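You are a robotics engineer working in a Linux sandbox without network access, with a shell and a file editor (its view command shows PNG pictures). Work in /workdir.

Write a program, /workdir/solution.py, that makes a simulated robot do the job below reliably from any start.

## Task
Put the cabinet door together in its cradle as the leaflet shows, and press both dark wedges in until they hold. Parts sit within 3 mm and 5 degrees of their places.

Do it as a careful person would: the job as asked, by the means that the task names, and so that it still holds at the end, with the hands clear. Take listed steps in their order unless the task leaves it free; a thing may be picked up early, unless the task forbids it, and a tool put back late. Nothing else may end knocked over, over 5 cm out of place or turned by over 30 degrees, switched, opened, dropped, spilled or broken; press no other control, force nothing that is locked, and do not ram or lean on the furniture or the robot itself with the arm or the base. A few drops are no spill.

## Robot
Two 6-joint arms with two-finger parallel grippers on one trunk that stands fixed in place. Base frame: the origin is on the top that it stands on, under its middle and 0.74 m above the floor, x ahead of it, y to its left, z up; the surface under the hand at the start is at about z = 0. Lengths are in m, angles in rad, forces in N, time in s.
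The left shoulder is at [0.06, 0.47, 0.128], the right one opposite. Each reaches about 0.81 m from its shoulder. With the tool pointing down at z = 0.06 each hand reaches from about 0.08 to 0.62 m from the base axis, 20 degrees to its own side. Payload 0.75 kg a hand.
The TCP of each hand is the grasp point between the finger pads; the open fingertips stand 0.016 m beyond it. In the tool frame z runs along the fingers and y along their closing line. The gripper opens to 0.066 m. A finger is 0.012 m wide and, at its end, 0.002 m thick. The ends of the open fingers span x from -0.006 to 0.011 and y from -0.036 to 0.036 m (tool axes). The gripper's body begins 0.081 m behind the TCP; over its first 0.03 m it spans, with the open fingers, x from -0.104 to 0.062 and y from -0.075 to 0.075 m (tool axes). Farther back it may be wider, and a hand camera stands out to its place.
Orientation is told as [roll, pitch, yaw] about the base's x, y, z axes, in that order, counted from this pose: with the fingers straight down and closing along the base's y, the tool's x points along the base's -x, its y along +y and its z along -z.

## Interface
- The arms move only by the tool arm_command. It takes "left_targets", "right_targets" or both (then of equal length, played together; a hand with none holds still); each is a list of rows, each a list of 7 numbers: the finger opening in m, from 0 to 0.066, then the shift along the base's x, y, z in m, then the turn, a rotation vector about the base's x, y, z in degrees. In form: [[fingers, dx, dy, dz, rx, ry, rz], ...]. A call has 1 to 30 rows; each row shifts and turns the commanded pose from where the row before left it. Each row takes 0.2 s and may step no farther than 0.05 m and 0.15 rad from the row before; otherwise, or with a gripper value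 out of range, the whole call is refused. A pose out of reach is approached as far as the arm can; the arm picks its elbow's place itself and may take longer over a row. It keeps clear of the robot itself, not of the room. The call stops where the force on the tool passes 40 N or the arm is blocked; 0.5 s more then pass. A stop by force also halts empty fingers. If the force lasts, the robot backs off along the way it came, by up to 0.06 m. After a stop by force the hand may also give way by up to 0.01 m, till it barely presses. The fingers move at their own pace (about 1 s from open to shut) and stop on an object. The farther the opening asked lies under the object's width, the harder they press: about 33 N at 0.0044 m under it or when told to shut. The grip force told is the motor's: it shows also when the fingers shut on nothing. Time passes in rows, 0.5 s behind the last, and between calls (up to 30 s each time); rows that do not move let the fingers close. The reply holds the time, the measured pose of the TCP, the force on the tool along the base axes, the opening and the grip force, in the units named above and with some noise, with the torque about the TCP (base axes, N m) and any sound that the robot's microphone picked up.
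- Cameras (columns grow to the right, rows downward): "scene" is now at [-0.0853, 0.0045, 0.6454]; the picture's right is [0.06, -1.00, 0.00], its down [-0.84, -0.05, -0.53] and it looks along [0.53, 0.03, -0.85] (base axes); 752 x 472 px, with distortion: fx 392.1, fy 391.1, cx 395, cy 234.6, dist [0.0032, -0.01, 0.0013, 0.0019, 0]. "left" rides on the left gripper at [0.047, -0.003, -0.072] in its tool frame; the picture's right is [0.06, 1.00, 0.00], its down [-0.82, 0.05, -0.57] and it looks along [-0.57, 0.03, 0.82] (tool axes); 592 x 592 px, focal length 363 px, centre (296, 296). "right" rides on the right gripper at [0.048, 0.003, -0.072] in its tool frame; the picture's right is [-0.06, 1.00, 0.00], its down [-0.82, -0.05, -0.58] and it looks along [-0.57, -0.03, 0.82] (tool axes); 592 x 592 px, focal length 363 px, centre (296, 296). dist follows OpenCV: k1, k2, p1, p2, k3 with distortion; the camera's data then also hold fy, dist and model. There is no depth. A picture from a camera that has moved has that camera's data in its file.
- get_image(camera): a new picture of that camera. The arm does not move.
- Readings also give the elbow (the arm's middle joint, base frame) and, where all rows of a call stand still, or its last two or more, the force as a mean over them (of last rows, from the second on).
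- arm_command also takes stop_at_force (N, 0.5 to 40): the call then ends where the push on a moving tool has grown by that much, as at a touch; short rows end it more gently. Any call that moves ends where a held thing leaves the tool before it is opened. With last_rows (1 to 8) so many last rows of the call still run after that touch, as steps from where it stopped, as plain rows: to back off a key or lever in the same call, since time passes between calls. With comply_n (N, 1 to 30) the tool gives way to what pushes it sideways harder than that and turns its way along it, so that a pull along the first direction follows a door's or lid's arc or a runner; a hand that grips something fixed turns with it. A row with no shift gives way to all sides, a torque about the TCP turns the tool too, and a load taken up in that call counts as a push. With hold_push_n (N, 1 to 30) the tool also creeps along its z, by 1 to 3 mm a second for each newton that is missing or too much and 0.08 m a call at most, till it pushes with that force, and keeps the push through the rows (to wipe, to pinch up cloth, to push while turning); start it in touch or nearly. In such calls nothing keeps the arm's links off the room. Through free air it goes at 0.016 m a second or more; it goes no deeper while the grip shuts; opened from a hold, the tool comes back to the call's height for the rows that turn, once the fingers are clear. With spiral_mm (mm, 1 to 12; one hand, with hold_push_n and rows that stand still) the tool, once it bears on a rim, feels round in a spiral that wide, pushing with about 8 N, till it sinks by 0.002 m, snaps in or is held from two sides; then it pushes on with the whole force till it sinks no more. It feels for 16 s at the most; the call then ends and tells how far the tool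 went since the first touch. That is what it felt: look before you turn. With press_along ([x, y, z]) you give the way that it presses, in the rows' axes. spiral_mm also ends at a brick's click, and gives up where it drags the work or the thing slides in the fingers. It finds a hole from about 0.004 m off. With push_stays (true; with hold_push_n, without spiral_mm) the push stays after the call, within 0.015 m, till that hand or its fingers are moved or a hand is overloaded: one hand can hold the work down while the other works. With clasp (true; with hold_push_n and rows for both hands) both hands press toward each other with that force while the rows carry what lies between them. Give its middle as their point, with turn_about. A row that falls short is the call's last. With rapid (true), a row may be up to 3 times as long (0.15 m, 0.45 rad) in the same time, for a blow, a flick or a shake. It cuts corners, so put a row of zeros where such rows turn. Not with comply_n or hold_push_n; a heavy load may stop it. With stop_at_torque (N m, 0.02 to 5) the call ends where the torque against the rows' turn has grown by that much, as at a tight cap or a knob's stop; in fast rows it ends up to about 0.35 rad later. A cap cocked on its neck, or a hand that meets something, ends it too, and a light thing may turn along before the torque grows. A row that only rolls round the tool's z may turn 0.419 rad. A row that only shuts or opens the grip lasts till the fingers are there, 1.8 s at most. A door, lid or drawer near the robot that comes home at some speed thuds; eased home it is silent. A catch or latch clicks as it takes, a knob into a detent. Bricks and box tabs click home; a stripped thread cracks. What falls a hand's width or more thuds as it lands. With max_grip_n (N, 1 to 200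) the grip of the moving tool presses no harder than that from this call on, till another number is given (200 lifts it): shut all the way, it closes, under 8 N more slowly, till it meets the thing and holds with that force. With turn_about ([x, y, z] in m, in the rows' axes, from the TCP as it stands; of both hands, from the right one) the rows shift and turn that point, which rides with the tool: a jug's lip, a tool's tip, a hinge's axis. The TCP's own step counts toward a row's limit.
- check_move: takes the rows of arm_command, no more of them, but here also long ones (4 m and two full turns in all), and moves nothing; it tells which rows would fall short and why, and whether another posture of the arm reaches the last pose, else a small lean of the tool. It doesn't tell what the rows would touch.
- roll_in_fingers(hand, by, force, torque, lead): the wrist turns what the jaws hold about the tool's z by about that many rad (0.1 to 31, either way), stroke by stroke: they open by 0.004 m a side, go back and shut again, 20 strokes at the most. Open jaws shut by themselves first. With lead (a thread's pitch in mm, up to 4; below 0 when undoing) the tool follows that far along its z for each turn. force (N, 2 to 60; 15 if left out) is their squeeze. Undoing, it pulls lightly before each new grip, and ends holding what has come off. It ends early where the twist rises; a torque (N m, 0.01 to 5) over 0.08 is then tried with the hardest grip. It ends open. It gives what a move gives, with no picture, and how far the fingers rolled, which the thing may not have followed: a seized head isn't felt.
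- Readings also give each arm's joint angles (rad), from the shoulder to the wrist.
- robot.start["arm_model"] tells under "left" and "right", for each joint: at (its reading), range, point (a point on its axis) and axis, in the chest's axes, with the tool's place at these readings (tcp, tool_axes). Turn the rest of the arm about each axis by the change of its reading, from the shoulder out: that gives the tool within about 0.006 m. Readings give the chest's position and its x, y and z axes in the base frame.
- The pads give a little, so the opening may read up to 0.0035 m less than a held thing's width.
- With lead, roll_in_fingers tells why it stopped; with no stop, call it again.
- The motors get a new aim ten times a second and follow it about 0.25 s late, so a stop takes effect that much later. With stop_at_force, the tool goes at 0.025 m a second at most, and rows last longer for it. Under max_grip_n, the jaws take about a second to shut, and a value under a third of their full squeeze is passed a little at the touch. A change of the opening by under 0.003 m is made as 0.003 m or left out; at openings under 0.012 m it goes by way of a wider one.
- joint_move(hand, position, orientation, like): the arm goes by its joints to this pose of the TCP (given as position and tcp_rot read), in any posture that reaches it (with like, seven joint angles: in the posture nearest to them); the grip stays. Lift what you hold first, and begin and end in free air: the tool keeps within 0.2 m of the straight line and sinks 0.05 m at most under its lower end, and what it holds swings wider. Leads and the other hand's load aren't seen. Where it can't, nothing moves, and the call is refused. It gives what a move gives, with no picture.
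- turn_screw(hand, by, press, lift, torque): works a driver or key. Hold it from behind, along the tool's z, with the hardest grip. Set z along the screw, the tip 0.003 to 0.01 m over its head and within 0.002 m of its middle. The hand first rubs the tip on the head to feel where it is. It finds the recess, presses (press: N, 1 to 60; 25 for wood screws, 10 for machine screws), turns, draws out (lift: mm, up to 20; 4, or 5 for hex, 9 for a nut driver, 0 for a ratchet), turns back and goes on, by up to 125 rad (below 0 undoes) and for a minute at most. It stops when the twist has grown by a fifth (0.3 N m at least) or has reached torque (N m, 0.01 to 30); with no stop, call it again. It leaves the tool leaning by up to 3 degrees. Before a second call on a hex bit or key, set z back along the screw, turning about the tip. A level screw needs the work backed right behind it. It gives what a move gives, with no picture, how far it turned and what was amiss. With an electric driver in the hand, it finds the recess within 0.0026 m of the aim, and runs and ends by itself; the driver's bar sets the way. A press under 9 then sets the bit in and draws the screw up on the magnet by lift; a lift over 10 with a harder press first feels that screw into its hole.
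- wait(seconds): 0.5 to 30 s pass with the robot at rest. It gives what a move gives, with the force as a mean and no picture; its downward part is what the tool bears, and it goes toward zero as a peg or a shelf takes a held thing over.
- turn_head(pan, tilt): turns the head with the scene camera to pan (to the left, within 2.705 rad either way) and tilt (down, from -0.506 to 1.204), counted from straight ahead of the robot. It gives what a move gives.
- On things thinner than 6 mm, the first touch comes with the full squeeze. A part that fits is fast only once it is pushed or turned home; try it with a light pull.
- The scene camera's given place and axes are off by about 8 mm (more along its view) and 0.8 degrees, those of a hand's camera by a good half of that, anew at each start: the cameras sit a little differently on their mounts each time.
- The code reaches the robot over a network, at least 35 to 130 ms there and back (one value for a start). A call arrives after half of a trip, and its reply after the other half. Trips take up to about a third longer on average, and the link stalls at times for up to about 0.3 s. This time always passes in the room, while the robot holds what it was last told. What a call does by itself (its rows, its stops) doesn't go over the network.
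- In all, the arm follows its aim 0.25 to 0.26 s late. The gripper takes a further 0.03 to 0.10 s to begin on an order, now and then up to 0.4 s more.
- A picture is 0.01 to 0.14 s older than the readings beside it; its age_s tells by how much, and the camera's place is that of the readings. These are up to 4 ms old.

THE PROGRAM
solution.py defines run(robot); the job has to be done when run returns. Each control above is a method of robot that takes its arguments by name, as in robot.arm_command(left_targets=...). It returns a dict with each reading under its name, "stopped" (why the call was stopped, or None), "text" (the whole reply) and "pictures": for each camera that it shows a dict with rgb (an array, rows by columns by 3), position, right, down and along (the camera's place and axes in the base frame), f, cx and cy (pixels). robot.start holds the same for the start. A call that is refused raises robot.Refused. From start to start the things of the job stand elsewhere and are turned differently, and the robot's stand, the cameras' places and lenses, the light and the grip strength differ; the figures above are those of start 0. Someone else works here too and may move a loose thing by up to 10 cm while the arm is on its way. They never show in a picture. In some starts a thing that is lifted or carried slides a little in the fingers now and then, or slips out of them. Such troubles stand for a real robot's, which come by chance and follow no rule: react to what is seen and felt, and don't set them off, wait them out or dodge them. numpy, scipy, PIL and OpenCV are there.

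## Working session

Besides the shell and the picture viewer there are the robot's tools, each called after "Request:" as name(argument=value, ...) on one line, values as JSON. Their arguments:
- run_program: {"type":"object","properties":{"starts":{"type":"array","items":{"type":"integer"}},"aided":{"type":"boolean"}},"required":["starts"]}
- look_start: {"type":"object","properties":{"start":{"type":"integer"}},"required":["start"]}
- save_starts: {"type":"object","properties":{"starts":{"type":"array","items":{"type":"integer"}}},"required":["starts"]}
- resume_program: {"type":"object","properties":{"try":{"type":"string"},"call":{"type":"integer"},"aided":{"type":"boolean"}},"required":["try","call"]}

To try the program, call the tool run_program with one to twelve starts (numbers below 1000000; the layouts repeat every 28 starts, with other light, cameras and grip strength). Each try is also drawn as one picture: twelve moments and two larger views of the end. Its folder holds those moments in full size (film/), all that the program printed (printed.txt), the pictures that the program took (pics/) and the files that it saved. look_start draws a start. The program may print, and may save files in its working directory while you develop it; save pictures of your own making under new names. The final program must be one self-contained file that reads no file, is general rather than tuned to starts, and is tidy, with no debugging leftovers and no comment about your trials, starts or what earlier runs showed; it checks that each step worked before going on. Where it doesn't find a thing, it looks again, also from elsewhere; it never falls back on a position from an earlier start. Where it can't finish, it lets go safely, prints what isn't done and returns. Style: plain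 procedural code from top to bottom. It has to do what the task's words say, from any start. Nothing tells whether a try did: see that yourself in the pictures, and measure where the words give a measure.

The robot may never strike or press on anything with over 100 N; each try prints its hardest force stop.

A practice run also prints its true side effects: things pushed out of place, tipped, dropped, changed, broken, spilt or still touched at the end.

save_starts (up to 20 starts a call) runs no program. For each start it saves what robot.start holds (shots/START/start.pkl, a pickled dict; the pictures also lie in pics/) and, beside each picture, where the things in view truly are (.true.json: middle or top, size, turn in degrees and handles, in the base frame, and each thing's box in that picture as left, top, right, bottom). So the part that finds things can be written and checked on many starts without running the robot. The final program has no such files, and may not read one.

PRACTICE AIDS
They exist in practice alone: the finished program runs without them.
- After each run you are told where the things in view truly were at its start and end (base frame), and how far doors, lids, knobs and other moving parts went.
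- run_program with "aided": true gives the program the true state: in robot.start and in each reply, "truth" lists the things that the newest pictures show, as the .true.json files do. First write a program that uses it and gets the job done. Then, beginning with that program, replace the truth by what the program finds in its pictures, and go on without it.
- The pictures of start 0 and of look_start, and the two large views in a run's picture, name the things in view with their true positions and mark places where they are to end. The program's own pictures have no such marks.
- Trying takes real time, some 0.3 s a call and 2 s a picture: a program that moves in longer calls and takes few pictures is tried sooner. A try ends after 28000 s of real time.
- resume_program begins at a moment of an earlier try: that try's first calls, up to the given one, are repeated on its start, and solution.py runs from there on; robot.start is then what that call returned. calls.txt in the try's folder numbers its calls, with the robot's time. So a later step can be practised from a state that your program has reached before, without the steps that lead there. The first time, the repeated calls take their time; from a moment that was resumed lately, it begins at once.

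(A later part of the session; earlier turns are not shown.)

View /workdir/v/a.png

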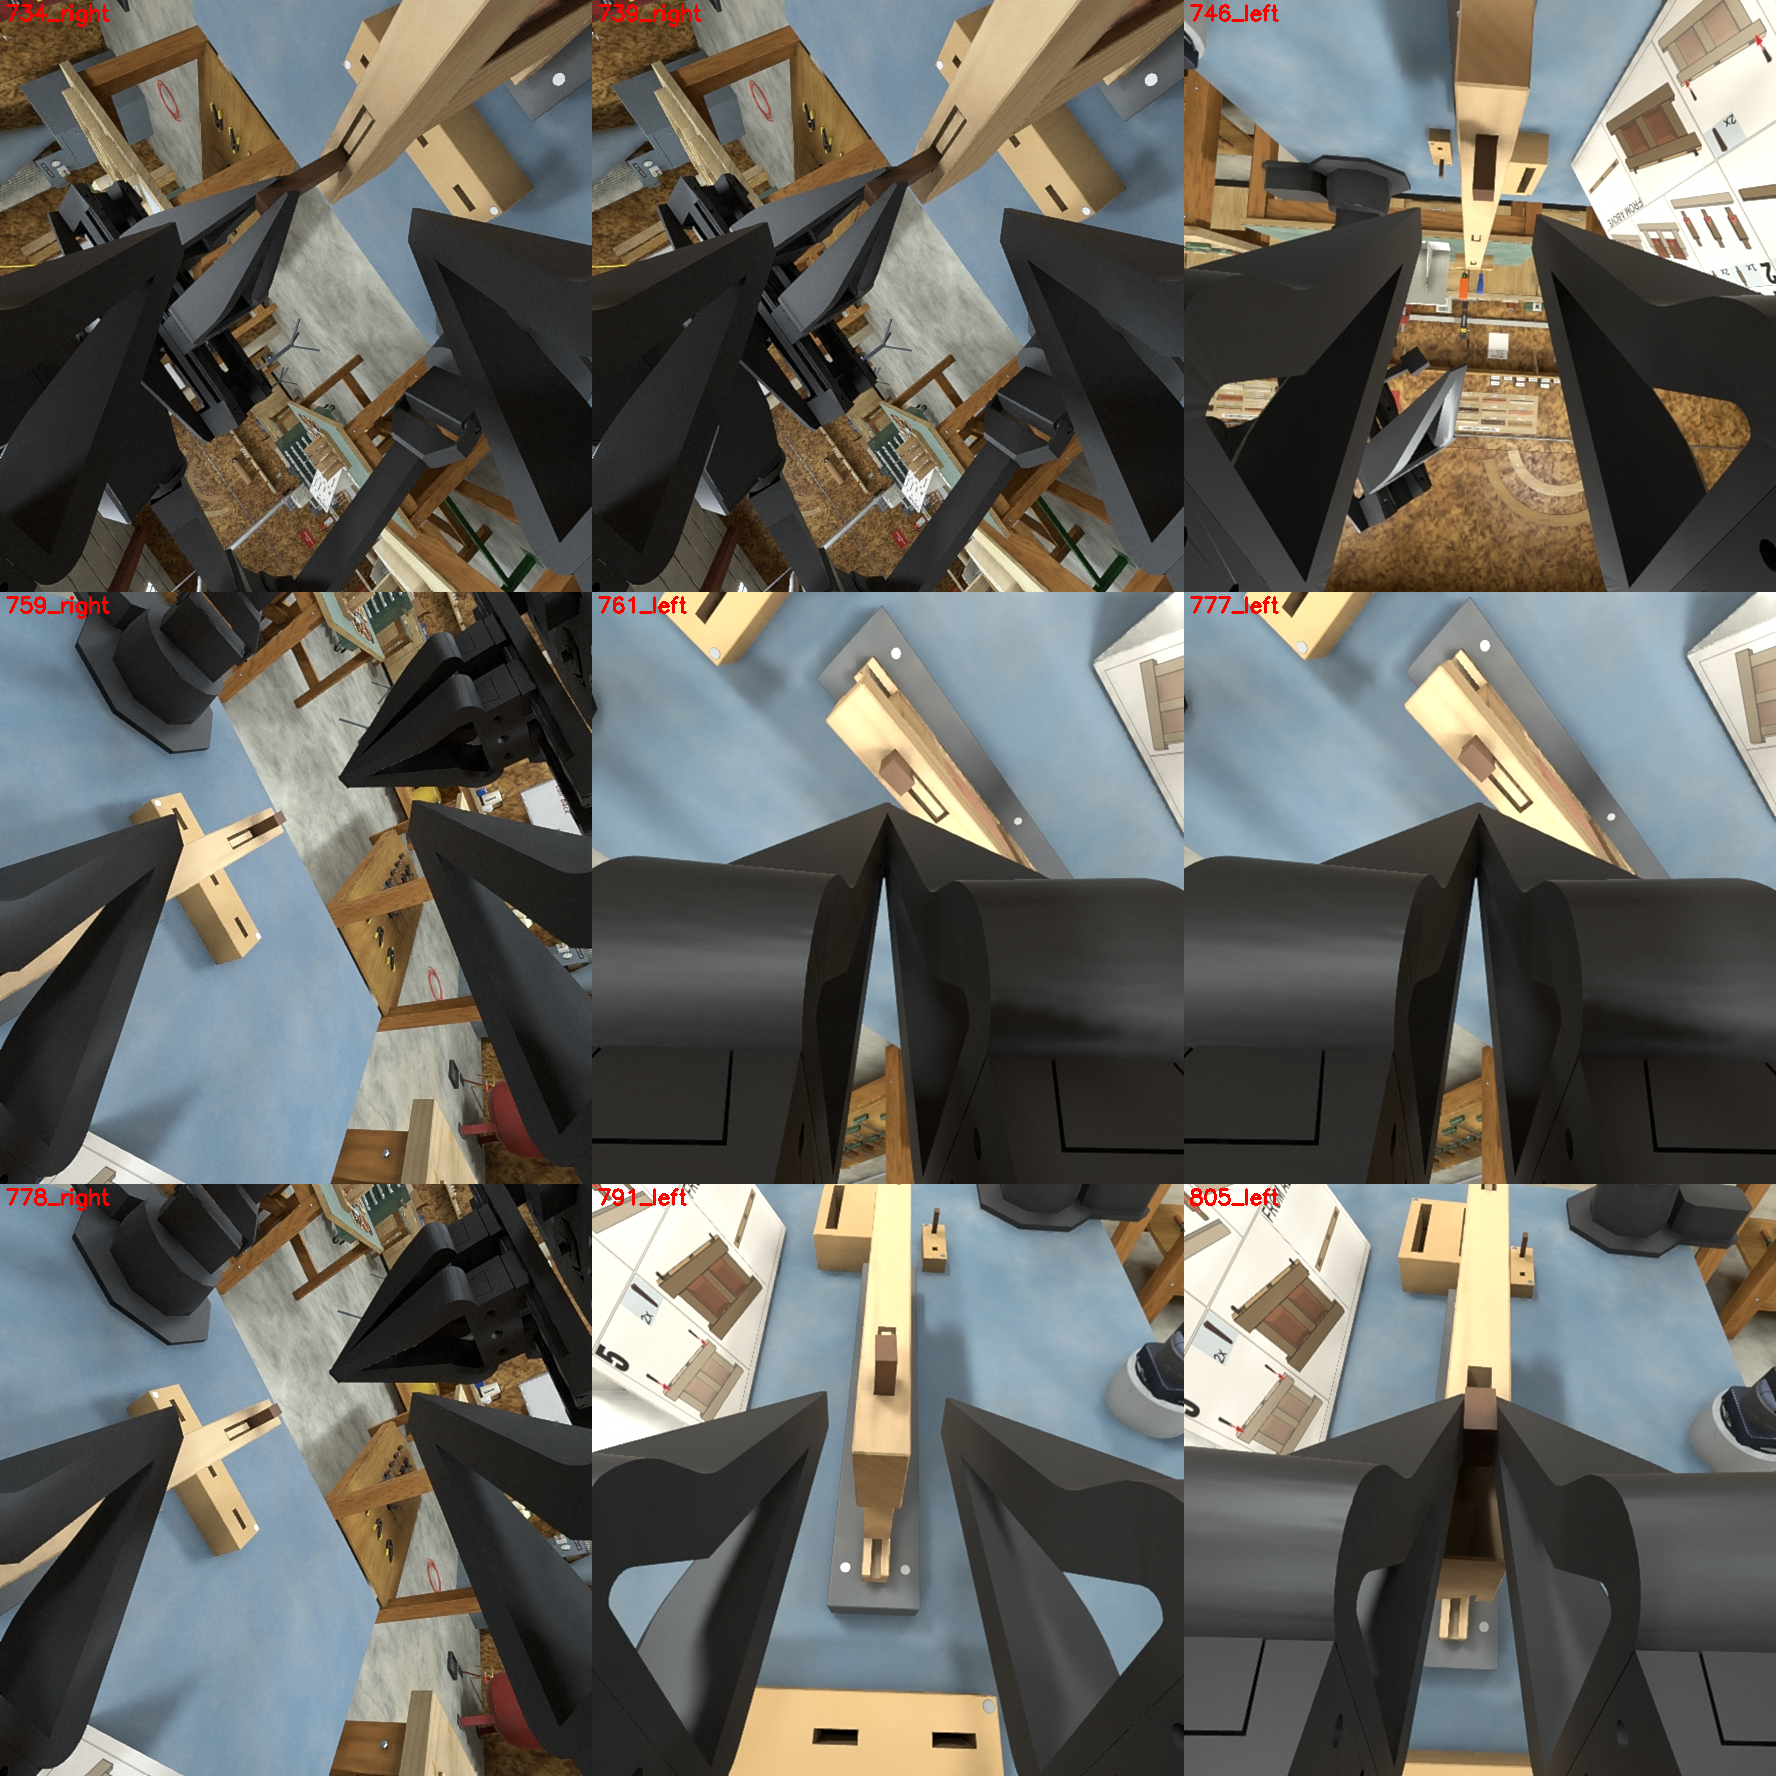

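```bash
cd /workdir; cat src/g_find.py
```

```text
# ---------------------------------------------------------------- finding the work

ABOVE_ALL, ABOVE_PARTS = 0.27, 0.12         # how high the hands keep while things are not yet found
LOOSE = {"leaflet": "leaflet", "upper stile": "upper stile", "rail 1": "rail", "rail 2": "rail", "rail 3": "rail"}


def lens_of(view):
    return {key: view[key] for key in ("focus", "centre", "size")}


def begin(robot):
    job = {"robot": robot, "rng": np.random.default_rng(0), "things": {}, "arms": {}, "floor": ABOVE_ALL,
           "snaps": 0, "scene": None, "table": {camera: [] for camera in ("scene", *HANDS)},
           "scene lens": lens_of(view_of(robot.start["pictures"]["scene"]))}
    for hand in HANDS:
        view = view_of(robot.start["pictures"][hand])
        arm = {"hand": hand, "errors": NO_ERRORS, "doubt": np.diag(ERROR_SPREAD ** 2), "sightings": [],
               "opening": OPEN, "held": None, "lens": lens_of(view), "failed": []}
        read_arm(arm, robot.start)
        arm["mount"] = inverse(tool_of(arm)) @ view["pose"]
        arm["lead"] = sag(arm, arm["joints"])
        arm["aim"] = arm["joints"] + arm["lead"]
        job["arms"][hand] = arm
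    return job


def stock_of(rack, frame):
    """The panels or wedges that belong in this rack, with their poses there."""
    return {name: frame @ shift(*offset) for name, (holder, offset) in STOCK.items() if holder == rack}


def jig_things(frame):
    """The cradle at this pose, with its racks and what stands in them."""
    things = {name: {"kind": name, "pose": frame @ shift(*offset), "state": "fixed"} for name, offset in JIG.items()}
    for rack in RACKS:
        for name, place in stock_of(rack, things[rack]["pose"]).items():
            things[name] = {"kind": name.split()[0], "pose": place, "state": "loose"}
    return things


def fit_jig(job, view, frame, count):
    """Fits a view to the first count things of the jig. Gives how well they match, and the camera's pose in the jig."""
    bodies = bodies_of({"things": jig_things(frame)})
    fixed, stock = bodies[:count], bodies[len(JIG):] * (count == len(JIG))
    found = {"pose": view["pose"]}
    for doubt in (spread_of(0.012, 0.025), spread_of(0.004, 0.008)):
        found = fit_camera(view, fixed, stock, found["pose"], doubt, job["rng"])
    for _ in range(4 if found["support"] > 0.6 else 0):
        doubt = np.linalg.inv(found["weight"] / 20 + np.linalg.inv(spread_of(0.01, 0.02)))
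        found = fit_camera(view, fixed, stock, found["pose"], doubt, job["rng"])
    return found["support"] * (found["count"] > 30 * count), inverse(frame) @ found["pose"]


def gone(job, name, view):
    """Whether the bare table shows where this thing should be."""
    thing = job["things"][name]
    points = apply(thing["pose"], SHAPES[thing["kind"]]["skin"])
    points = points[showing(view, points, bodies_of(job, name))]
    return len(points) > 30 and (off_colour(view, colours_at(view, project(view, points)[0]), TABLE) <= 0).mean() > 0.3


def find_jig(job):
    """Takes the arms aside and finds the cradle with the scene camera, and the racks if they stand beside it."""
    for arm in job["arms"].values():
        bend = max(0.9 - arm["joints"][2], 0)
        if arm["joints"][1] > PARKED[1]:
            swing(job, arm, arm["joints"] + [0, -0.3 - 0.55 * bend, bend, 0, -0.45 * bend, 0])
    for arm in job["arms"].values():
        park(job, arm)
    for names, (pan, tilt) in itertools.product((JIG, CRADLE), ((0, 1.0), (0.1, 0.92), (-0.1, 1.08), (0, 0.96))):
        call(job, "turn_head", pan=pan, tilt=tilt)
        view, = pictures(job, "scene")
        fits = [fit_jig(job, view, frame, len(names)) for kind in ("cradle", "racks")
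                for frame, _ in likely_poses([view], SHAPES[kind], [], True, 3, job["rng"])]
        support, camera = max(fits, key=lambda fit: fit[0], default=(0, None))
        if support > 0.6:
            break
    else:
        raise RuntimeError("the cradle can't be found")
    told = view["pose"] @ inverse(camera)
    job["jig"] = pose(about(2, np.arctan2(told[1, 0], told[0, 0])), (told[0, 3], told[1, 3], 0))
    view["pose"] = job["jig"] @ camera
    job["scene"] = view["pose"], spread_of(0.001, 0.002)
    things = job["things"] = jig_things(job["jig"])
    for rack in RACKS:
        if rack not in names or gone(job, rack, view):
            for name in (rack, *stock_of(rack, pose())):
                things[name]["state"] = "lost"
    things.update({name: {"kind": kind, "state": "lost"} for name, kind in LOOSE.items()})
    for thing in things.values():
        thing.update(misses=0, moves=0, tries=0, pushes=0, puts=0, fast=False, tumbled=False)
    return True


def jig_points(job):
    """Points on the tops of the cradle and the racks."""
    tops = []
    for name in fixtures(job):
        points = skin_of(job["things"][name])[:10]
        tops.append(np.c_[points[:, :2], np.full(10, SHAPES[name]["high"][2] + 0.001)])
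    return np.vstack(tops)


def survey(job):
    """Calibrates each arm from a number of viewpoints, then finds the loose things in those pictures."""
    views = pictures(job, "scene")
    for arm in job["arms"].values():
        def news(view, joints):
            slope = camera_model(arm, joints)[1]
            unsure = np.linalg.solve(spread_of(0.001, 0.003), slope @ arm["doubt"] @ slope.T)
            return 0.08 * np.linalg.slogdet(np.eye(6) + unsure)[1]

        for attempt in range(14):
            if len(arm["sightings"]) < 6 or attempt < 2:
                views += look_at(job, arm, jig_points(job), (0.36, 0.55), news)
        park(job, arm)
        if len(arm["sightings"]) < 6:
            raise RuntimeError(f"the {arm['hand']} hand's camera doesn't make out the cradle")
    search(job, [view for view in views if view.get("fitted")])
    return True


def in_slot(thing):
    """Whether the part stands in the slot that it was meant for."""
    if "seat" not in thing:
        return False
    change = difference(inverse(thing["seat"]) @ thing["pose"], pose())
    return (length(change[:2]) < 0.006 and -0.004 < change[2] < FITS[thing["kind"]]["rims"][0] - 0.002
            and length(change[3:]) < 0.25)


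def recall(job, name, views):
    """Looks for a lost thing in the slot that it was meant for and where it last stood. Gives True if it is there."""
    thing = job["things"][name]
    shape, others = SHAPES[thing["kind"]], bodies_of(job, name)
    guesses = [thing["pose"]] if "pose" in thing else []
    if "seat" in thing and any(np.allclose(seat, thing["seat"]) for seat in seats_for(job, thing["kind"])):
        guesses = [thing["seat"] @ shift(z=height) for height in (0, *FITS[thing["kind"]]["rims"])] + guesses
    for guess in guesses:
        chosen = clearest([view for view in views if view.get("fitted")], (shape, guess), others, 3)
        found = {"pose": guess, "support": 0}
        for doubt in (spread_of(0.004, 0.03), spread_of(0.001, 0.01)) if chosen else ():
            found = fit_body(chosen, shape, others, found["pose"], doubt, job["rng"])
        there = {**thing, "pose": found["pose"]}
        sunk = "seat" in thing and astray(there) < 0.01 and height_of(there).mean() < -0.004
        adrift = thing["kind"] == "wedge" and not in_slot(there) and not resting(shape, found["pose"][None], others)[0]
        if found["support"] > 0.6 and not sunk and not adrift:
            thing["pose"] = found["pose"]
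            puzzling = thing["kind"] == "wedge" and thing["misses"] > 1 and not thing["fast"]
            thing["state"] = "placed" if in_slot(thing) and not puzzling else "loose"
            thing["tumbled"] |= puzzling
            return True
    return False


def search(job, views):
    """Looks round, from more and more places, until all lost things are found."""
    rng = job["rng"]
    spots = np.c_[rng.uniform(TABLE_AREA[0] + 0.1, TABLE_AREA[1] - 0.08, (60, 2)), np.full(60, 0.01)]
    for attempt in range(14):
        hint = None
        for name, thing in sorted(job["things"].items(), key=lambda item: item[0] != "leaflet"):
            if thing["state"] != "lost" or recall(job, name, views):
                continue
            kind = LOOSE.get(name, thing["kind"])
            shape, card = SHAPES[kind], kind == "leaflet"
            found = find(views, shape, bodies_of(job), rng, card or name in RACKS)
            support, score = (found["support"], found["score"]) if found else (0, 0)
            if support < (0.3 if card else 0.55) or support + score < (0.7 if card else 1.38):
                hint = found and apply(found["pose"], shape["skin"][:40])
                break
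            thing.update(kind=kind, pose=found["pose"], state="loose", misses=0)
            thing["tumbled"] |= found["pose"][2, 2] < 0.9
            for part, place in stock_of(name, found["pose"]).items():
                if job["things"][part]["state"] == "lost":
                    job["things"][part]["pose"] = place
        else:
            job["floor"] = 0.0
            return
        job["floor"] = ABOVE_ALL if card else ABOVE_PARTS
        if hint is None or attempt % 3 == 2:
            seen = sum(showing(view, spots, bodies_of(job)) for view in views) + rng.random(len(spots))
            hint = spots[seen.argmin()] + rng.normal(size=(30, 3)) * [0.05, 0.05, 0]
        arm = job["arms"]["left" if hint[:, 1].mean() + rng.normal() * 0.1 > 0 else "right"]
        views = views + look_at(job, arm, hint, (0.22, 0.45), new_angle(views, hint.mean(0)))
        park(job, arm)
    raise RuntimeError(f"the {thing['kind']} can't be found")


def new_angle(views, point):
    """A liking for viewpoints from which the point has not been seen yet."""
    ways = np.array([unit(view["pose"][:3, 3] - point) for view in views])
    return lambda view, joints: min(np.linalg.norm(ways - unit(view["pose"][:3, 3] - point), axis=1).min(), 0.8)


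def lose(job, name):
    job["things"][name]["state"] = "lost"
    raise RuntimeError(f"the {job['things'][name]['kind']} is not where it was")


def check_loose(job):
    """Sees with the scene camera whether the things still are where they were. If not, finds them and gives True."""
    for arm in job["arms"].values():
        park(job, arm)
    view, = pictures(job, "scene")
    for name, thing in job["things"].items():
        if thing["state"] in ("loose", "placed") and thing["kind"] != "wedge" and gone(job, name, view):
            thing["state"] = "lost"
    lost = [thing for thing in job["things"].values() if thing["state"] == "lost"]
    if lost:
        search(job, [view] + look_round(job, lost[0]))
    return bool(lost)


def look_round(job, thing):
    """A picture from each hand of the place round a lost thing."""
    job["floor"] = ABOVE_ALL if thing["kind"] == "leaflet" else ABOVE_PARTS
    around = thing["pose"][:3, 3] * [1, 1, 0] + job["rng"].normal(size=(40, 3)) * [0.08, 0.08, 0]
    if thing["kind"] == "wedge":
        around[::2] = skin_of(thing)[::2]
    views = []
    for arm in job["arms"].values():
        views += look_at(job, arm, around, (0.25, 0.45), lambda view, joints: 0)
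        park(job, arm)
    return views
```

```bash
cd /workdir; cat src/f_move.py
```

```text
# ---------------------------------------------------------------- moving

# A joint starts to move only once its aim leads it by this much, beyond what its load asks for.
FRICTION = np.array([0.0048, 0.0105, 0.0075, 0.003, 0.0025, 0.005])
JERK = np.array([0.001, 0.0015, 0.003, 0.002, 0.002, 0.003])        # how far from its goal it then stops
GIVE = np.array([0.0035, 0.0035, 0.0028, 0.018, 0.012, 0.03])       # radians for each N m


def bodies_of(job, *without):
    """Shapes and poses of the things, but for the named ones."""
    return [(SHAPES[thing["kind"]], thing["pose"]) for name, thing in job["things"].items()
            if name not in without and thing["state"] != "lost"]


def fixtures(job):
    return [name for name, thing in job["things"].items() if thing["state"] == "fixed"]


def tool_of(arm):
    return tool_pose(arm["hand"], arm["joints"], arm["errors"])


def holder_of(job, name):
    return next((arm for arm in job["arms"].values() if arm["held"] == name), None)


def call(job, control, **arguments):
    """Calls the robot and keeps its readings. Raises RuntimeError on a stop or if a held part is gone."""
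    reply = getattr(job["robot"], control)(**arguments)
    job["snaps"] += "snap" in str(reply.get("heard"))
    for hand, arm in job["arms"].items():
        read_arm(arm, reply)
        if reply["stopped"] and (arguments.get("hand") == hand or hand + "_targets" in arguments):
            arm.update(aim=arm["joints"].copy(), knocked=True)
    for arm in job["arms"].values():
        if arm["held"]:
            thing = job["things"][arm["held"]]
            thing["pose"] = tool_of(arm) @ arm["grip"]
            if arm["width"] < 0.003:
                arm["held"] = None
                thing.update(state="lost", tumbled=True)
                raise RuntimeError(f"the {thing['kind']} slipped out of the hand")
    if reply["stopped"]:
        raise RuntimeError(f"a move was stopped: {reply['stopped']}")
    return reply


def read_arm(arm, reply):
    """Keeps the joint readings, made finer by the reading of the tool's place."""
    hand = arm["hand"]
    joints = np.delete(reply[hand + "_joint angles"], 2)
    axes, origins = links(hand, joints, NO_ERRORS)
    slopes = joint_slopes(hand, axes, origins, origins[5])[:3]
    miss = reply[hand + "_position"] - origins[5]
    arm["joints"] = joints + slopes.T @ np.linalg.solve(slopes @ slopes.T + 0.01 * np.eye(3), miss)
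    arm["width"] = reply[hand + "_width"]
    arm["force"] = np.array(reply[hand + "_contact_force"])


def send(job, arm, aims):
    """Leads the arm through these joint aims, a row for each."""
    for first in range(0, len(aims), 30):
        rows = []
        for aim in aims[first:first + 30]:
            step = difference(tool_pose(arm["hand"], aim, NO_ERRORS), tool_pose(arm["hand"], arm["aim"], NO_ERRORS))
            parts = 1 + int(max(length(step[:3]) / 0.045, length(step[3:]) / 0.14))
            rows += [[arm["opening"], *(step[:3] / parts).tolist(), *np.degrees(step[3:] / parts).tolist()]] * parts
            arm["aim"] = aim
        for start in range(0, len(rows), 30):
            call(job, "arm_command", **{arm["hand"] + "_targets": rows[start:start + 30]})


def set_fingers(job, arm, opening):
    opening = float(np.clip(opening, 0, OPEN))
    if opening != arm["opening"]:
        arm["opening"] = opening
        send(job, arm, [arm["aim"]])


def sag(arm, joints):
    """The lead that the joints need to bear the arm's own weight."""
    axes, origins = links(arm["hand"], joints, NO_ERRORS)
    lifts = joint_slopes(arm["hand"], axes, origins, origins[5] - 0.1 * axes[5][:, 2])[2]
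    return lifts * [0, 0.038, 0.028, 0.085, 0.07, 0]


def swing(job, arm, goal, splits=0):
    """One straight move in joint space; in halves or by rows if the robot refuses it."""
    start, aim = arm["joints"], goal + sag(arm, goal)
    tool = tool_pose(arm["hand"], aim, NO_ERRORS)
    axes = tool[:3, :3] @ TOOL_DOWN
    angles = np.arctan2([axes[2, 1], -axes[2, 0], axes[1, 0]], [axes[2, 2], length(axes[:2, 0]), axes[0, 0]])
    try:
        before, arm["aim"] = arm["aim"], aim
        call(job, "joint_move", hand=arm["hand"], position=tool[:3, 3].tolist(), orientation=angles.tolist(),
             like=np.insert(aim, 2, 0).tolist())
    except job["robot"].Refused:
        arm["aim"] = before
        if splits < 2:
            swing(job, arm, (start + goal) / 2, splits + 1)
            return swing(job, arm, goal, splits + 1)
        send(job, arm, np.linspace(before, aim, 2 + int(np.abs(aim - before).max() / 0.06))[1:])
    if np.abs(difference(tool, tool_pose(arm["hand"], arm["joints"], NO_ERRORS))).max() > 0.1:
        raise RuntimeError(f"the {arm['hand']} arm did not get to its posture")
    seen = aim - arm["joints"] - FRICTION * np.sign(goal - start) - sag(arm, goal)
    arm["lead"] = sag(arm, goal) + np.clip(0.4 * seen, -0.004, 0.004) * (np.abs(goal - start) > 0.04)


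def obstacles_for(job, arm, *without):
    return bodies_of(job, arm["held"], *without) + arm_bodies(job["arms"][OTHER[arm["hand"]]])


def load_of(job, arm):
    return load_balls(SHAPES[job["things"][arm["held"]]["kind"]], arm["grip"]) if arm["held"] else None


def way_out(arm, joints, room):
    """Postures that begin with these and take the hand straight back or up, out of a tight place."""
    tool = tool_pose(arm["hand"], joints, arm["errors"])
    best, most = joints[None], room(joints)[0]
    least = most - 0.002
    for way in (np.array([0, 0, 1]), -tool[:3, 2]):
        tools = np.array([shift(*way * 0.01 * k) @ tool for k in range(13)])
        path = postures(arm["hand"], tools, arm["errors"])[int(joints[4] < 0)]
        for count in range(2, len(path) + 1):
            if most > ROOM or not (np.abs(path[count - 1] - path[count - 2]) < 0.25).all():
                break
            here = room(path[count - 1])[0]
            if here < least:
                break
            if here > most + 0.002:
                best, most = path[:count], here
    return best


def travel(job, arm, goal):
    """Takes the arm and what it holds to a posture, round everything that is known."""
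    if np.abs(goal - arm["joints"]).max() < 0.04:
        return
    bodies, load = obstacles_for(job, arm), load_of(job, arm)

    def room(joints):
        return room_for(arm, joints, bodies, arm["width"], load, job["floor"])

    leaving, coming = way_out(arm, arm["joints"], room), way_out(arm, goal, room)[::-1]
    path = (route(leaving[-1], coming[0], room, ROOM, job["rng"])
            or route(leaving[-1], coming[0], room, 0.6 * ROOM, job["rng"]))
    if path is None:
        raise RuntimeError(f"no free way for the {arm['hand']} arm")
    lead_along(job, arm, leaving[1:])
    for corner in path:
        for stage in np.linspace(arm["joints"], corner, 2 + int(np.abs(corner - arm["joints"]) @ LEVERS / 1.1))[1:]:
            swing(job, arm, stage)
    if np.abs(arm["joints"] - coming[0]).max() > 0.15:
        raise RuntimeError(f"the {arm['hand']} arm did not get to its posture")
    lead_along(job, arm, coming[1:], free=True)


def park(job, arm):
    travel(job, arm, PARKED)


def lead_along(job, arm, path, free=False):
    """Leads the joints through these postures, making up for their friction and sag. In free air it learns the sag."""
    if not len(path):
        return
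    before = arm["joints"]
    lead = np.clip(arm["aim"] - before, arm["lead"] - FRICTION - 0.005, arm["lead"] + FRICTION + 0.005)
    aims = []
    for joints, step in zip(path, np.diff(np.vstack([before, path]), axis=0)):
        way = np.sign(step) * (np.abs(step) * min(len(path), 3) > 0.001)
        wanted = arm["lead"] + FRICTION * way
        lead = np.where(way * (wanted - lead) > 0, wanted, lead)
        aims.append(joints + lead)
    send(job, arm, aims)
    arm["lead"] = arm["lead"] + sag(arm, path[-1]) - sag(arm, before)
    if free and np.abs(path[-1] - arm["joints"]).max() < 0.012:
        seen = arm["aim"] - arm["joints"] - FRICTION * way
        arm["lead"] = arm["lead"] + 0.35 * (seen - arm["lead"]) * (way * (arm["joints"] - before) > 0.003)


def follow(job, arm, tools, free=False):
    """Leads the tool through these poses, which lie close to one another."""
    path = postures(arm["hand"], np.array(tools), arm["errors"])[int(arm["joints"][4] < 0)]
    if not (np.abs(np.diff(np.vstack([arm["joints"], path]), axis=0)) < 0.4).all():
        raise RuntimeError(f"the {arm['hand']} arm can't follow a straight line here")
    lead_along(job, arm, path, free)


def steer(job, arm, goal, free=False):
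    """Leads the tool along a straight line."""
    start = tool_of(arm)
    change = difference(goal, start)
    count = 1 + int(max(length(change[:3]), 0.2 * length(change[3:])) / 0.01)
    follow(job, arm, [nudged(start, change * k / count) for k in range(1, count + 1)], free)


def edge_toward(job, arm, goal, points, weights, free):
    """A short move with only those joints whose help outweighs their jerk. Gives False if there are none.

    The weights tell how much a miss of the tool's given points counts, along the base's axes.
    """
    tool = tool_of(arm)
    axes, origins = links(arm["hand"], arm["joints"], arm["errors"])
    scale = np.array(weights) / np.sqrt(len(points))
    slopes = [joint_slopes(arm["hand"], axes, origins, point) for point in apply(tool, points)]
    slopes = np.vstack([scale[:, None] * slope[:3] for slope in slopes] + [0.06 * slopes[0][3:]])
    miss = np.r_[(scale * (apply(goal, points) - apply(tool, points))).ravel(), 0.06 * difference(goal, tool)[3:]]
    best, least = None, miss @ miss
    for chosen in (np.arange(1, 64)[:, None] >> np.arange(6) & 1):
        used = slopes * chosen
        step = np.linalg.solve(used.T @ used + 1e-5 * np.eye(6), used.T @ miss)
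        left = ((miss - used @ step) ** 2).sum() + ((used * JERK) ** 2).sum()
        if left < least:
            best, least = step, left
    if best is not None:
        lead_along(job, arm, arm["joints"] + np.outer([0.5, 1], best), free)
    return best is not None


def settle(job, arm, goal, points=(PINCH,), weights=(1, 1, 1), tries=5):
    """Brings the tool's given points as near to their goal as the joints allow. Gives the miss that is left."""
    if length(difference(goal, tool_of(arm)) * [1, 1, 1, 0.2, 0.2, 0.2]) > 0.008:
        steer(job, arm, goal, free=True)
    for _ in range(tries):
        if not edge_toward(job, arm, goal, points, weights, True):
            break
    return np.linalg.norm((apply(goal, points) - apply(tool_of(arm), points)) * weights, axis=1).max()


def press(job, arm, touch, force):
    """Lets the fingertips bear down with this force, straight above or below where this tool pose has them."""
    rise = (apply(tool_of(arm), FINGERTIP) - apply(touch, FINGERTIP))[2]
    joints = postures(arm["hand"], shift(z=rise) @ touch, arm["errors"])[int(arm["joints"][4] < 0)]
    if not (np.abs(joints - arm["joints"]) < 0.1).all():
        raise RuntimeError(f"the {arm['hand']} hand has slid off")
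    axes, origins = links(arm["hand"], joints, arm["errors"])
    torques = -force * joint_slopes(arm["hand"], axes, origins, apply(shift(z=rise) @ touch, FINGERTIP))[2]
    aim = joints + arm["lead"] + GIVE * torques + FRICTION * np.clip(torques / 0.5, -1, 1) * 0.8
    send(job, arm, np.linspace(arm["aim"], aim, 2 + int(np.abs(aim - arm["aim"]).max() / 0.015))[1:])


# ---------------------------------------------------------------- looking

def snap(job, camera):
    """A picture whose camera pose is fitted to the cradle and racks; this also calibrates the camera or arm."""
    view = view_of(job["robot"].get_image(camera=camera)["pictures"][camera])
    view.update(camera=camera, robot=POLE + [body for arm in job["arms"].values() for body in arm_bodies(arm)])
    arm = job["arms"].get(camera)
    jitter = spread_of(0.0004, 0.0012)
    if arm:
        view["pose"], slope = camera_model(arm, arm["joints"])
        doubt, wide = slope @ arm["doubt"] @ slope.T + 2 * jitter, spread_of(0.008, 0.04)
    else:
        view["pose"], doubt = job["scene"] or (view["pose"], spread_of(0.008, 0.015))
        wide = spread_of(0.008, 0.015)
    colour = table_colour(view, bodies_of(job))
    if colour is not None and len(job["table"][camera]) < 7:
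        job["table"][camera].append(colour)
    usual = np.median(job["table"][camera] or job["table"]["scene"], 0)
    view["table"] = usual if colour is None else usual - usual.mean() + colour.mean()
    if not job["things"]:
        return view
    names = fixtures(job)
    fixed, others = [(SHAPES[name], job["things"][name]["pose"]) for name in names], bodies_of(job, *names)
    found = fit_camera(view, fixed, others, view["pose"], doubt, job["rng"])
    for _ in range(3):
        if found["support"] < 0.55 and found["count"] > 60 and (not arm or len(arm["sightings"]) < 6):
            again = fit_camera(view, fixed, others, view["pose"], wide, job["rng"])
            found = again if again["support"] > found["support"] else found
    if found["support"] >= 0.55 and found["count"] > 30:
        view.update(pose=found["pose"], fitted=True)
        if not arm:
            job["scene"] = view["pose"], 2 * jitter
        elif found["count"] > 60:
            trust = np.linalg.inv(np.linalg.inv(found["weight"] / 4 + np.eye(6)) + jitter)
            arm["sightings"].append((arm["joints"], view["pose"], trust))
            calibrate(arm)
    return view


def pictures(job, *cameras):
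    call(job, "wait", seconds=0.5)
    return [snap(job, camera) for camera in cameras]


def singly(job, *cameras):
    """Pictures as groups of one, to be fitted one after another."""
    return [[view] for view in pictures(job, *cameras)]


def viewpoint(job, arm, points, distance, liking, without=(), keep_off=()):
    """The posture from which the hand's camera best shows the points; liking(view, joints) adds to the choice."""
    rng, middle = job["rng"], points.mean(0)
    count = 1500
    rise, heading = rng.uniform(0.15, 1.45, count), rng.uniform(-np.pi, np.pi, count)
    axes = about(2, heading) @ about(1, np.pi / 2 + rise) @ about(2, rng.uniform(-np.pi, np.pi, count))
    places = middle - axes[..., 2] * rng.uniform(*distance, (count, 1))
    cameras = pose(axes @ about(0, -rng.uniform(0.0, 0.4, count)), places)
    _, joints, cost = reachable(arm, (cameras @ inverse(arm["mount"]))[:, None])
    joints = joints[:, 0]
    cost = 0.2 * cost + 0.08 * np.abs(joints - arm["joints"]) @ LEVERS
    kept = np.nonzero(cost < np.quantile(np.r_[cost, 9], 0.7))[0][:300]
    if len(kept):
        bodies = obstacles_for(job, arm) + list(keep_off)
        kept = kept[room_for(arm, joints[kept], bodies, arm["width"], None, job["floor"]) > ROOM + 0.005][:100]
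    best, most = None, -np.inf
    for index in kept:
        view = {**arm["lens"], "pose": camera_model(arm, joints[index])[0],
                "robot": POLE + arm_bodies(arm, joints[index])[:2] + arm_bodies(job["arms"][OTHER[arm["hand"]]])}
        shown = showing(view, points, bodies_of(job, *without)).mean()
        worth = shown + liking(view, joints[index]) - cost[index] if shown > 0.2 else -np.inf
        if worth > most:
            best, most = joints[index], worth
    return best


def look_at(job, arm, points, distance, liking, without=(), keep_off=()):
    """Takes the free hand to a good viewpoint and gives its picture in a list, or an empty list."""
    set_fingers(job, arm, OPEN)
    joints = viewpoint(job, arm, points, distance, liking, without, keep_off)
    if joints is None:
        return []
    travel(job, arm, joints)
    return pictures(job, arm["hand"])


def skin_of(thing):
    return apply(thing["pose"], SHAPES[thing["kind"]]["skin"][:40])


def refit(job, name, groups, doubt):
    """Fits a thing to one group of views after another, about where it should be; the last counts most.

    Gives 1, and keeps the new pose, if some group bears it out; else -1 if one speaks against it; else 0.
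    """
    thing = job["things"][name]
    shape, others = SHAPES[thing["kind"]], bodies_of(job, name)
    verdict = 0
    for views in filter(None, groups):
        best = None
        for scale in (1, 3, 3, 6, 10):
            found = fit_body(views, shape, others, thing["pose"], doubt * scale ** 2, job["rng"])
            if scale > 1:
                found = fit_body(views, shape, others, found["pose"], doubt, job["rng"])
                found["support"] -= 5 / (found["count"] + 5)        # a wide search matches a few edges by chance
            if not best or found["support"] + found["worth"] > best["support"] + best["worth"] + 0.02 * scale:
                best = found
            if best["count"] < 8 or (scale > 1 and best["support"] > 0.7):
                break
        if best["support"] > 0.5:
            thing["pose"], verdict = best["pose"], 1
            doubt = np.linalg.inv(np.linalg.inv(doubt) + best["weight"] / 4) + spread_of(0.0012, 0.006)
        elif not verdict and best["support"] < 0.33 and best["count"] > 25:
            verdict = -1
    arm = holder_of(job, name)
    if arm:
        arm["grip"] = inverse(tool_of(arm)) @ thing["pose"]
    return verdict


def other_poses(job, arm, views):
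    """Where the held part may have got to, by turning about the line of the pads or by sliding between the fingers."""
    tool, grip, rng, count = tool_of(arm), arm["grip"], job["rng"], 15000
    for angle in (0.5, -0.5, 1, -1, 1.5, -1.5):
        yield tool @ shift(*PINCH) @ turn(y=angle) @ shift(*-PINCH) @ grip
    shape = SHAPES[job["things"][arm["held"]]["kind"]]
    touches = apply(grip, rng.uniform(shape["low"], shape["high"], (count, 3))) * [1, 0, 1]
    angles, depths = rng.uniform(-np.pi, np.pi, count), rng.uniform(-0.06, 0.008, count)
    frames = (tool @ pose(about(1, angles), np.outer(depths, (0, 0, 1)))
              @ pose(about(1, np.zeros(count)), -touches) @ grip)
    maps = [evidence(view, shape["material"], bodies_of(job, arm["held"])) for view in views]
    points = (shape["skin"][:60] @ np.swapaxes(frames[:, :3, :3], 1, 2) + frames[:, None, :3, 3]).astype(np.float32)
    yield from frames[np.argsort(-agreement(votes(views, maps, points)).mean(1))[:4]]


def measure_held(job, arm, *groups):
    """Finds how the part lies in the hand. Of a wedge, the fingers hide too much from the hand's own camera."""
    tool, thing, grip = tool_of(arm), job["things"][arm["held"]], arm["grip"]
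    twist = 0.025 if arm["width"] > 0.03 else 0.015
    groups = [[view for view in views if (view["camera"], thing["kind"]) != (arm["hand"], "wedge")] for views in groups]
    for number, frame in enumerate(itertools.chain([tool @ grip], other_poses(job, arm, sum(groups, [])))):
        thing["pose"], carry = frame, carried_to(apply(tool, PINCH), frame[:3, 3])
        doubt = carry @ own_spread(tool, np.array([0.003, 0.0015, 0.003]), np.array([twist, 0.04, twist])) @ carry.T
        if refit(job, arm["held"], groups, doubt) >= (1 if number else 0):
            return
    arm["grip"], thing["pose"] = grip, tool @ grip
    raise RuntimeError(f"the {thing['kind']} can't be made out in the hand")
```

```bash
cd /workdir; cat src/d_see.py | sed -n 1,290p; cat runs/033_start177/pics/777_left.json; ls runs/033_start177
```

```text
# ---------------------------------------------------------------- pictures

def cast(bodies, eye, rays):
    """Depth, material, surface normal and body number of what each ray meets first."""
    depth = np.where(rays[:, 2] < -1e-6, -eye[2] / np.minimum(rays[:, 2], -1e-6), 9.0)
    material = np.where((depth < 5) & on_table(eye + rays * depth[:, None]), TABLE, UNKNOWN)
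    normal = np.tile([0.0, 0.0, 1.0], (len(rays), 1))
    owner = np.full(len(rays), -1)
    for number, (shape, frame) in enumerate(bodies):
        start, ways = (eye - frame[:3, 3]) @ frame[:3, :3], rays @ frame[:3, :3] + 1e-12
        one, two = (shape["low"] - start) / ways, (shape["high"] - start) / ways
        near, far = np.minimum(one, two).max(1), np.maximum(one, two).min(1)
        met = np.nonzero((near <= far) & (far > 0) & (near < depth))[0]
        if not len(met):
            continue
        planes = shape["planes"]
        slope = (ways[met] @ planes[..., :3].reshape(-1, 3).T).reshape(len(met), *planes.shape[:2])
        slope[np.abs(slope) < 1e-12] = 1e-12
        cuts = -(planes[..., :3] @ start + planes[..., 3]) / slope
        entries = np.where(slope < 0, cuts, -9)
        face, entry = entries.argmax(2), entries.max(2)
        entry[(entry > np.where(slope > 0, cuts, 9).min(2)) | (entry <= 0)] = 99
        solid = entry.argmin(1)
        rows = np.nonzero(entry.min(1) < depth[met])[0]
        met, solid = met[rows], solid[rows]
        depth[met], material[met], owner[met] = entry[rows, solid], shape["material"], number
        normal[met] = planes[solid, face[rows, solid], :3] @ frame[:3, :3].T
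        for dot in shape["dots"]:
            material[met[np.linalg.norm(start + ways[met] * depth[met, None] - dot, axis=1) < 0.0038]] = WHITE
    return depth, material, normal, owner


def view_of(picture):
    """A picture without lens distortion, with its camera's told pose."""
    rgb, focus = picture["rgb"], picture["f"]
    centre = np.array([picture["cx"], picture["cy"]]) - 0.5
    if picture.get("dist") is not None:
        lens = np.array([[focus, 0, centre[0]], [0, picture.get("fy", focus), centre[1]], [0, 0, 1]])
        ideal = np.array([[focus, 0, centre[0]], [0, focus, centre[1]], [0, 0, 1]])
        maps = cv2.initUndistortRectifyMap(lens, np.array(picture["dist"], float), None, ideal,
                                           rgb.shape[1::-1], cv2.CV_32FC1)
        rgb = cv2.remap(rgb, *maps, cv2.INTER_CUBIC, borderMode=cv2.BORDER_REPLICATE)
    u, _, v = np.linalg.svd(np.array([picture["right"], picture["down"], picture["along"]]).T)
    return {"image": cv2.GaussianBlur(rgb.astype(np.float32), (0, 0), 0.6), "focus": focus, "centre": centre,
            "size": np.array(rgb.shape[1::-1]), "pose": pose(u @ v, picture["position"]), "robot": []}


def project(view, points):
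    seen = (points - view["pose"][:3, 3]) @ view["pose"][:3, :3]
    return seen[..., :2] / np.maximum(seen[..., 2:], 1e-4) * view["focus"] + view["centre"], seen[..., 2]


def rays_of(view, pixels):
    return np.c_[(pixels - view["centre"]) / view["focus"], np.ones(len(pixels))] @ view["pose"][:3, :3].T


def look_through(view, bodies, pixels):
    return cast(bodies + view["robot"], view["pose"][:3, 3], rays_of(view, pixels))


def in_frame(view, pixels, depth):
    return (depth > 0.02) & ((pixels > 3) & (pixels < view["size"] - 4)).all(-1)


def colours_at(view, pixels):
    column, row = np.clip(np.round(pixels).astype(int), 0, view["size"] - 1).T
    return view["image"][row, column]


def table_colour(view, bodies):
    """Logarithm of the bare table's colour in this view, or None if too little of it shows."""
    pixels = np.mgrid[8:view["size"][0]:16, 8:view["size"][1]:16].reshape(2, -1).T.astype(float)
    colours = np.log(colours_at(view, pixels[look_through(view, bodies, pixels)[1] == TABLE]) + 4)
    if len(colours) < 80:
        return None
    warmth, light = colours[:, 0] - colours[:, 2], colours.mean(1)
    alike = (np.abs(warmth - warmth[:, None]) < 0.07) & (np.abs(light - light[:, None]) < 0.15)
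    return np.median(colours[alike[alike.sum(1).argmax()]], 0)


# Per material: least and most warmth and redness against the table's colour, and its brightness.
LOOKS = np.array([[-9, 9, -9, 9, 0.5], [-0.3, 0.11, -9, 9, 0.62], [0.06, 0.36, -9, 9, 0.42],
                  [0.37, 9, -9, 0.145, 0.85], [0.6, 9, 0.17, 9, 0.55], [0.45, 9, 0.125, 0.23, 0.3],
                  [0.05, 0.45, -9, 9, 1.1], [0.07, 0.36, -9, 9, 1.1], [-9, 9, -9, 9, 0.15]])


def off_colour(view, colours, material):
    """How far these colours lie outside the material's range; not above zero if within it."""
    tint = np.log(colours + 4) - view["table"]
    warmth = tint[..., 0] - tint[..., 2]
    redness = tint[..., 0] - tint[..., 1] - 0.33 * warmth
    looks = np.moveaxis(LOOKS[material], -1, 0)
    glare = np.where(colours[..., 0] > 247, 0.3, 0.0)
    return np.maximum(np.maximum(looks[0] - warmth - glare, warmth - looks[1]),
                      np.maximum(looks[2] - redness - glare, redness - looks[3]))


# ---------------------------------------------------------------- fitting edges

def edge_samples(view, bodies, numbers, gap):
    """Points about gap pixels apart on those edges of the numbered bodies that should show."""
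    points = np.vstack([apply(bodies[n][1], bodies[n][0]["points"]) for n in numbers])
    ways = np.vstack([bodies[n][0]["ways"] @ bodies[n][1][:3, :3].T for n in numbers])
    pixels, depth = project(view, points)
    along = (project(view, points + 1e-4 * ways)[0] - pixels) / 1e-4
    scale = np.linalg.norm(along, axis=1)
    kept = np.nonzero(in_frame(view, pixels, depth) & (scale * depth > 0.15 * view["focus"])
                      & (np.arange(len(points)) * 0.618034 % 1 < scale * 0.002 / gap))[0]
    kept = kept[look_through(view, bodies, pixels[kept])[0] > depth[kept] - 4e-4]
    across = along[kept, ::-1] * [1, -1] / scale[kept, None]
    far, sides, normal, _ = look_through(view, bodies, np.vstack([pixels[kept] - 1.3 * across,
                                                                  pixels[kept] + 1.3 * across]))
    far, sides, normal = far.reshape(2, -1), sides.reshape(2, -1), normal.reshape(2, -1, 3)
    light = np.log(LOOKS[sides, 4] * (0.62 + 0.38 * np.maximum(normal[..., 2], -0.5)))
    flat = ((sides[0] == sides[1]) & ((normal[0] * normal[1]).sum(1) > 0.98)
            & (np.abs(far[0] - far[1]) < 0.003 + 0.01 * depth[kept]))
    shows = ~flat & ~((sides == ROBOT) & (far < depth[kept] + 0.003)).any(0)
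    step = np.where((sides != UNKNOWN).all(0), light[1] - light[0], 0)
    return {"points": points[kept][shows], "pixels": pixels[kept][shows], "depth": depth[kept][shows],
            "across": across[shows], "sides": sides[:, shows], "step": step[shows]}


def edge_slopes(view, samples, centre):
    """Pixels that each sample moves across its edge as the body is nudged about centre."""
    ray = (samples["pixels"] - view["centre"]) / view["focus"]
    pull = np.c_[samples["across"], -(samples["across"] * ray).sum(1)] * view["focus"] / samples["depth"][:, None]
    pull = pull @ view["pose"][:3, :3].T
    return np.c_[pull, np.cross(samples["points"] - centre, pull)]


def edges_near(view, samples, reach):
    """Offsets and worths of the likeliest picture edges within reach pixels of each sample."""
    steps = np.arange(-2 * reach - 5, 2 * reach + 6) * 0.5
    line = samples["pixels"][:, None] + steps[:, None] * samples["across"][:, None]
    colours = 0
    for aside in (-1.5, 0, 1.5):
        spots = (line + aside * (samples["across"][:, ::-1] * [-1, 1])[:, None]).astype(np.float32)
        colours = colours + cv2.remap(view["image"], spots[..., 0], spots[..., 1], cv2.INTER_LINEAR,
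                                      borderMode=cv2.BORDER_REPLICATE) / 3
    light = colours.mean(2)
    change = colours[:, 6:-2] - colours[:, 2:-6]
    contrast = np.sqrt((change ** 2).mean(2))
    strength = contrast / (np.maximum(light[:, :-8], light[:, 8:]) * 0.7 + 45)
    worth = strength / (strength + 0.08) * np.clip(strength / 0.04 - 0.5, 0, 1)
    for side, part in zip(samples["sides"], (np.s_[:, :-8], np.s_[:, 8:])):
        wrong = off_colour(view, colours[part], side[:, None]) - 2 / (light[part] + 3)
        worth *= np.clip(1 - wrong / 0.15, 0.05, 1)
    shaded = (samples["sides"][0] == samples["sides"][1]) | (samples["sides"] == WHITE).any(0)
    reverse = (np.abs(samples["step"]) > 0.25)[:, None] & (change.mean(2) * samples["step"][:, None] < 0)
    worth *= np.where(reverse, np.where(shaded, 0.3, 0.7)[:, None], 1)
    before, here, after = contrast[:, :-2], contrast[:, 1:-1], contrast[:, 2:]
    worth = worth[:, 1:-1] * ((here >= before) & (here > after))
    offsets = steps[5:-5] + 0.25 * np.clip((before - after) / np.minimum(before - 2 * here + after, -1e-6), -1, 1)
    best = np.argsort(-worth, axis=1)[:, :3 + reach // 10]
    return np.take_along_axis(offsets, best, 1), np.take_along_axis(worth, best, 1)


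def best_change(slopes, offsets, worth, root, reach, rng):
    """Anneals toward the change, among those that root allows, that puts most samples on edges."""
    moves = (slopes @ root).astype(np.float32)
    steps = np.arange(-2 * reach, 2 * reach + 1, dtype=np.float32) * 0.5
    gaps = (steps[None, None] - offsets.T[..., None].astype(np.float32)) ** 2
    rows = np.arange(len(moves)) * len(steps)
    tries = np.vstack([np.zeros(6), rng.normal(size=(1500, 6)) * rng.uniform(0.5, 1.3, (1500, 1))])
    stiffness = moves.T @ moves / len(moves)
    width = max(np.sqrt(np.trace(stiffness)) / 3, 1.0)
    while True:
        table = (np.exp(gaps * np.float32(-0.5 / width ** 2)) * worth.T[..., None]).max(0).ravel()
        scatter = np.linalg.cholesky(np.linalg.inv(stiffness / (0.6 * width) ** 2 + 4 * np.eye(6)))
        for _ in range(2):
            cells = np.clip((tries.astype(np.float32) @ moves.T * 2 + 2 * reach + 0.5).astype(int), 0, 4 * reach)
            best = tries[np.argsort(0.002 * (tries ** 2).sum(1) - table[cells + rows].mean(1))[:40]]
            tries = np.vstack([best, np.repeat(best, 12, 0)
                               + rng.normal(size=(480, 6)) @ scatter.T * rng.uniform(0.2, 1, (480, 1))])
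        if width <= 1:
            return root @ best[0]
        width = max(width * 0.65, 1.0)


def align(gather, start, doubt, rng):
    """Fits a pose to picture edges. gather(pose, gap) lists (view, samples, slopes) for that pose.

    Gives the pose, the weight of what was seen, and the share of the outline that was found.
    """
    frame, root, prior = start, np.linalg.cholesky(doubt), np.linalg.inv(doubt)
    unseen = {"pose": start, "weight": np.zeros((6, 6)), "support": 0.0, "worth": 0.0, "count": 0}
    for share, width in ((1, 0), (0.35, 0), (0, 2.5), (0, 1.4), (0, 1)):
        seen = [item for item in gather(frame, 8 if share else 3) if len(item[2])]
        if sum(len(item[2]) for item in seen) < 8:
            return unseen
        slopes = np.vstack([item[2] for item in seen])
        blur = np.sqrt(((slopes @ root * share) ** 2).sum(1).mean())
        if share and blur < 1.2:
            continue
        reach = int(min(90, 3 * blur + 5))
        offsets, worth = map(np.vstack, zip(*(edges_near(view, samples, reach) for view, samples, _ in seen)))
        if share:
            frame = nudged(frame, best_change(slopes, offsets, worth, root * share, reach, rng))
            continue
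        nearest = (worth * np.exp(-0.5 * (offsets / width) ** 2)).argmax(1)[:, None]
        offsets, worth = np.take_along_axis(offsets, nearest, 1)[:, 0], np.take_along_axis(worth, nearest, 1)[:, 0]
        change = np.zeros(6)
        for _ in range(4):
            trust = worth / (1 + ((offsets - slopes @ change) / (0.5 * width)) ** 2) ** 2
            weight = slopes.T @ (slopes * trust[:, None])
            change = np.linalg.solve(weight + prior, slopes.T @ (trust * offsets) - prior @ difference(frame, start))
        frame = nudged(frame, change)
    worth = worth * (np.abs(offsets - slopes @ change) < 1.2)
    sides = np.hstack([item[1]["sides"] for item in seen])
    outline = (sides[0] != sides[1]) & (sides != UNKNOWN).all(0)
    return {"pose": frame, "weight": weight, "worth": float(worth.mean()), "count": int(outline.sum()),
            "support": float((worth[outline] > 0.2).sum() / (outline.sum() + 3))}


def fit_camera(view, fixed, others, start, doubt, rng):
    """Fits the view's pose to the fixed bodies."""
    def gather(frame, gap):
        moved = {**view, "pose": frame}
        samples = edge_samples(moved, fixed + others, range(len(fixed)), gap)
        return [(moved, samples, -edge_slopes(moved, samples, frame[:3, 3]))]
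    return align(gather, start, doubt, rng)


def fit_body(views, shape, others, start, doubt, rng):
    """Fits one body's pose to several views."""
    def gather(frame, gap):
        each = [edge_samples(view, [(shape, frame)] + others, [0], gap) for view in views]
        return [(view, samples, edge_slopes(view, samples, frame[:3, 3])) for view, samples in zip(views, each)]
    return align(gather, start, doubt, rng)


def sharpness(view, body, others):
    """The weight with which this view would fix the body's pose, going by the edges that should show."""
    samples = edge_samples(view, [body] + others, [0], 3)
    slopes, sides = edge_slopes(view, samples, body[1][:3, 3]), samples["sides"]
    worth = np.where(sides[0] == sides[1], np.clip(np.abs(samples["step"]), 0.03, 0.4), 0.7)
    return slopes.T @ (slopes * np.where((sides == UNKNOWN).any(0), 0.15, worth)[:, None])


def showing(view, points, others):
    """Which of the points lie in the picture and are not hidden."""
    pixels, depth = project(view, points)
    shown = in_frame(view, pixels, depth)
    shown[shown] = look_through(view, others, pixels[shown])[0] > depth[shown] - 0.002
    return shown


def clearest(views, body, others, count):
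    """The views that show the body best, from directions that differ."""
    ways = np.array([view["pose"][:3, 3] - body[1][:3, 3] for view in views])
    far = np.linalg.norm(ways, axis=1)
    points = apply(body[1], body[0]["skin"][:40])
    worth = np.array([showing(view, points, others).mean() for view in views]) ** 2 / far ** 0.5
    ways = ways / far[:, None]
    chosen = []
    while len(chosen) < count and worth.max() > 0:
        chosen.append(views[worth.argmax()])
        worth = worth * np.minimum(np.linalg.norm(ways - ways[worth.argmax()], axis=1) / 0.6, 1)
    return chosen


# ---------------------------------------------------------------- finding loose things

def silhouette(view, bodies):
    mask = np.zeros(view["size"][::-1], np.uint8)
    for shape, frame in bodies:
        for solid in shape["solids"]:
            pixels, depth = project(view, apply(frame, solid))
            if depth.max() > 0.01 and depth.min() > -0.01:
                corners = cv2.convexHull(np.clip(pixels, -20000, 20000).round().astype(np.int32))
                cv2.fillConvexPoly(mask, corners, 1)
    return cv2.dilate(mask, np.ones((3, 3), np.uint8)) > 0


def in_recess(view, bodies, mask):
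    """Those of the masked pixels that look into a slot or groove, where wood is as dark as a wedge."""
    eye, rays = view["pose"][:3, 3], rays_of(view, np.argwhere(mask)[:, ::-1])
    fronts = eye + rays * (cast(bodies, eye, rays)[0][:, None] - 0.0015)
    sunk = np.zeros(mask.shape, np.uint8)
    for shape, frame in bodies:
        local = apply(inverse(frame), fronts)
        sunk[mask] |= ((local > shape["low"]) & (local < shape["high"])).all(1)
    return cv2.dilate(sunk, np.ones((5, 5), np.uint8)) > 0


def evidence(view, material, known):
    """Per pixel: 1 for the material where nothing known explains it, -2 where it can't be, else about 0."""
    image = view["image"]
    bare = off_colour(view, image, TABLE) <= 0
    match = off_colour(view, image, material) <= 0
{"position": [0.3419, 0.2307, 0.3713], "right": [0.7735, -0.6335, -0.0176], "down": [-0.5113, -0.6403, 0.5732], "along": [-0.3744, -0.4344, -0.8192], "f": 363.4, "cx": 296.0, "cy": 296.0, "age_s": 0.024}calls.txt
film
film.png
pics
printed.txt
solution.py
```

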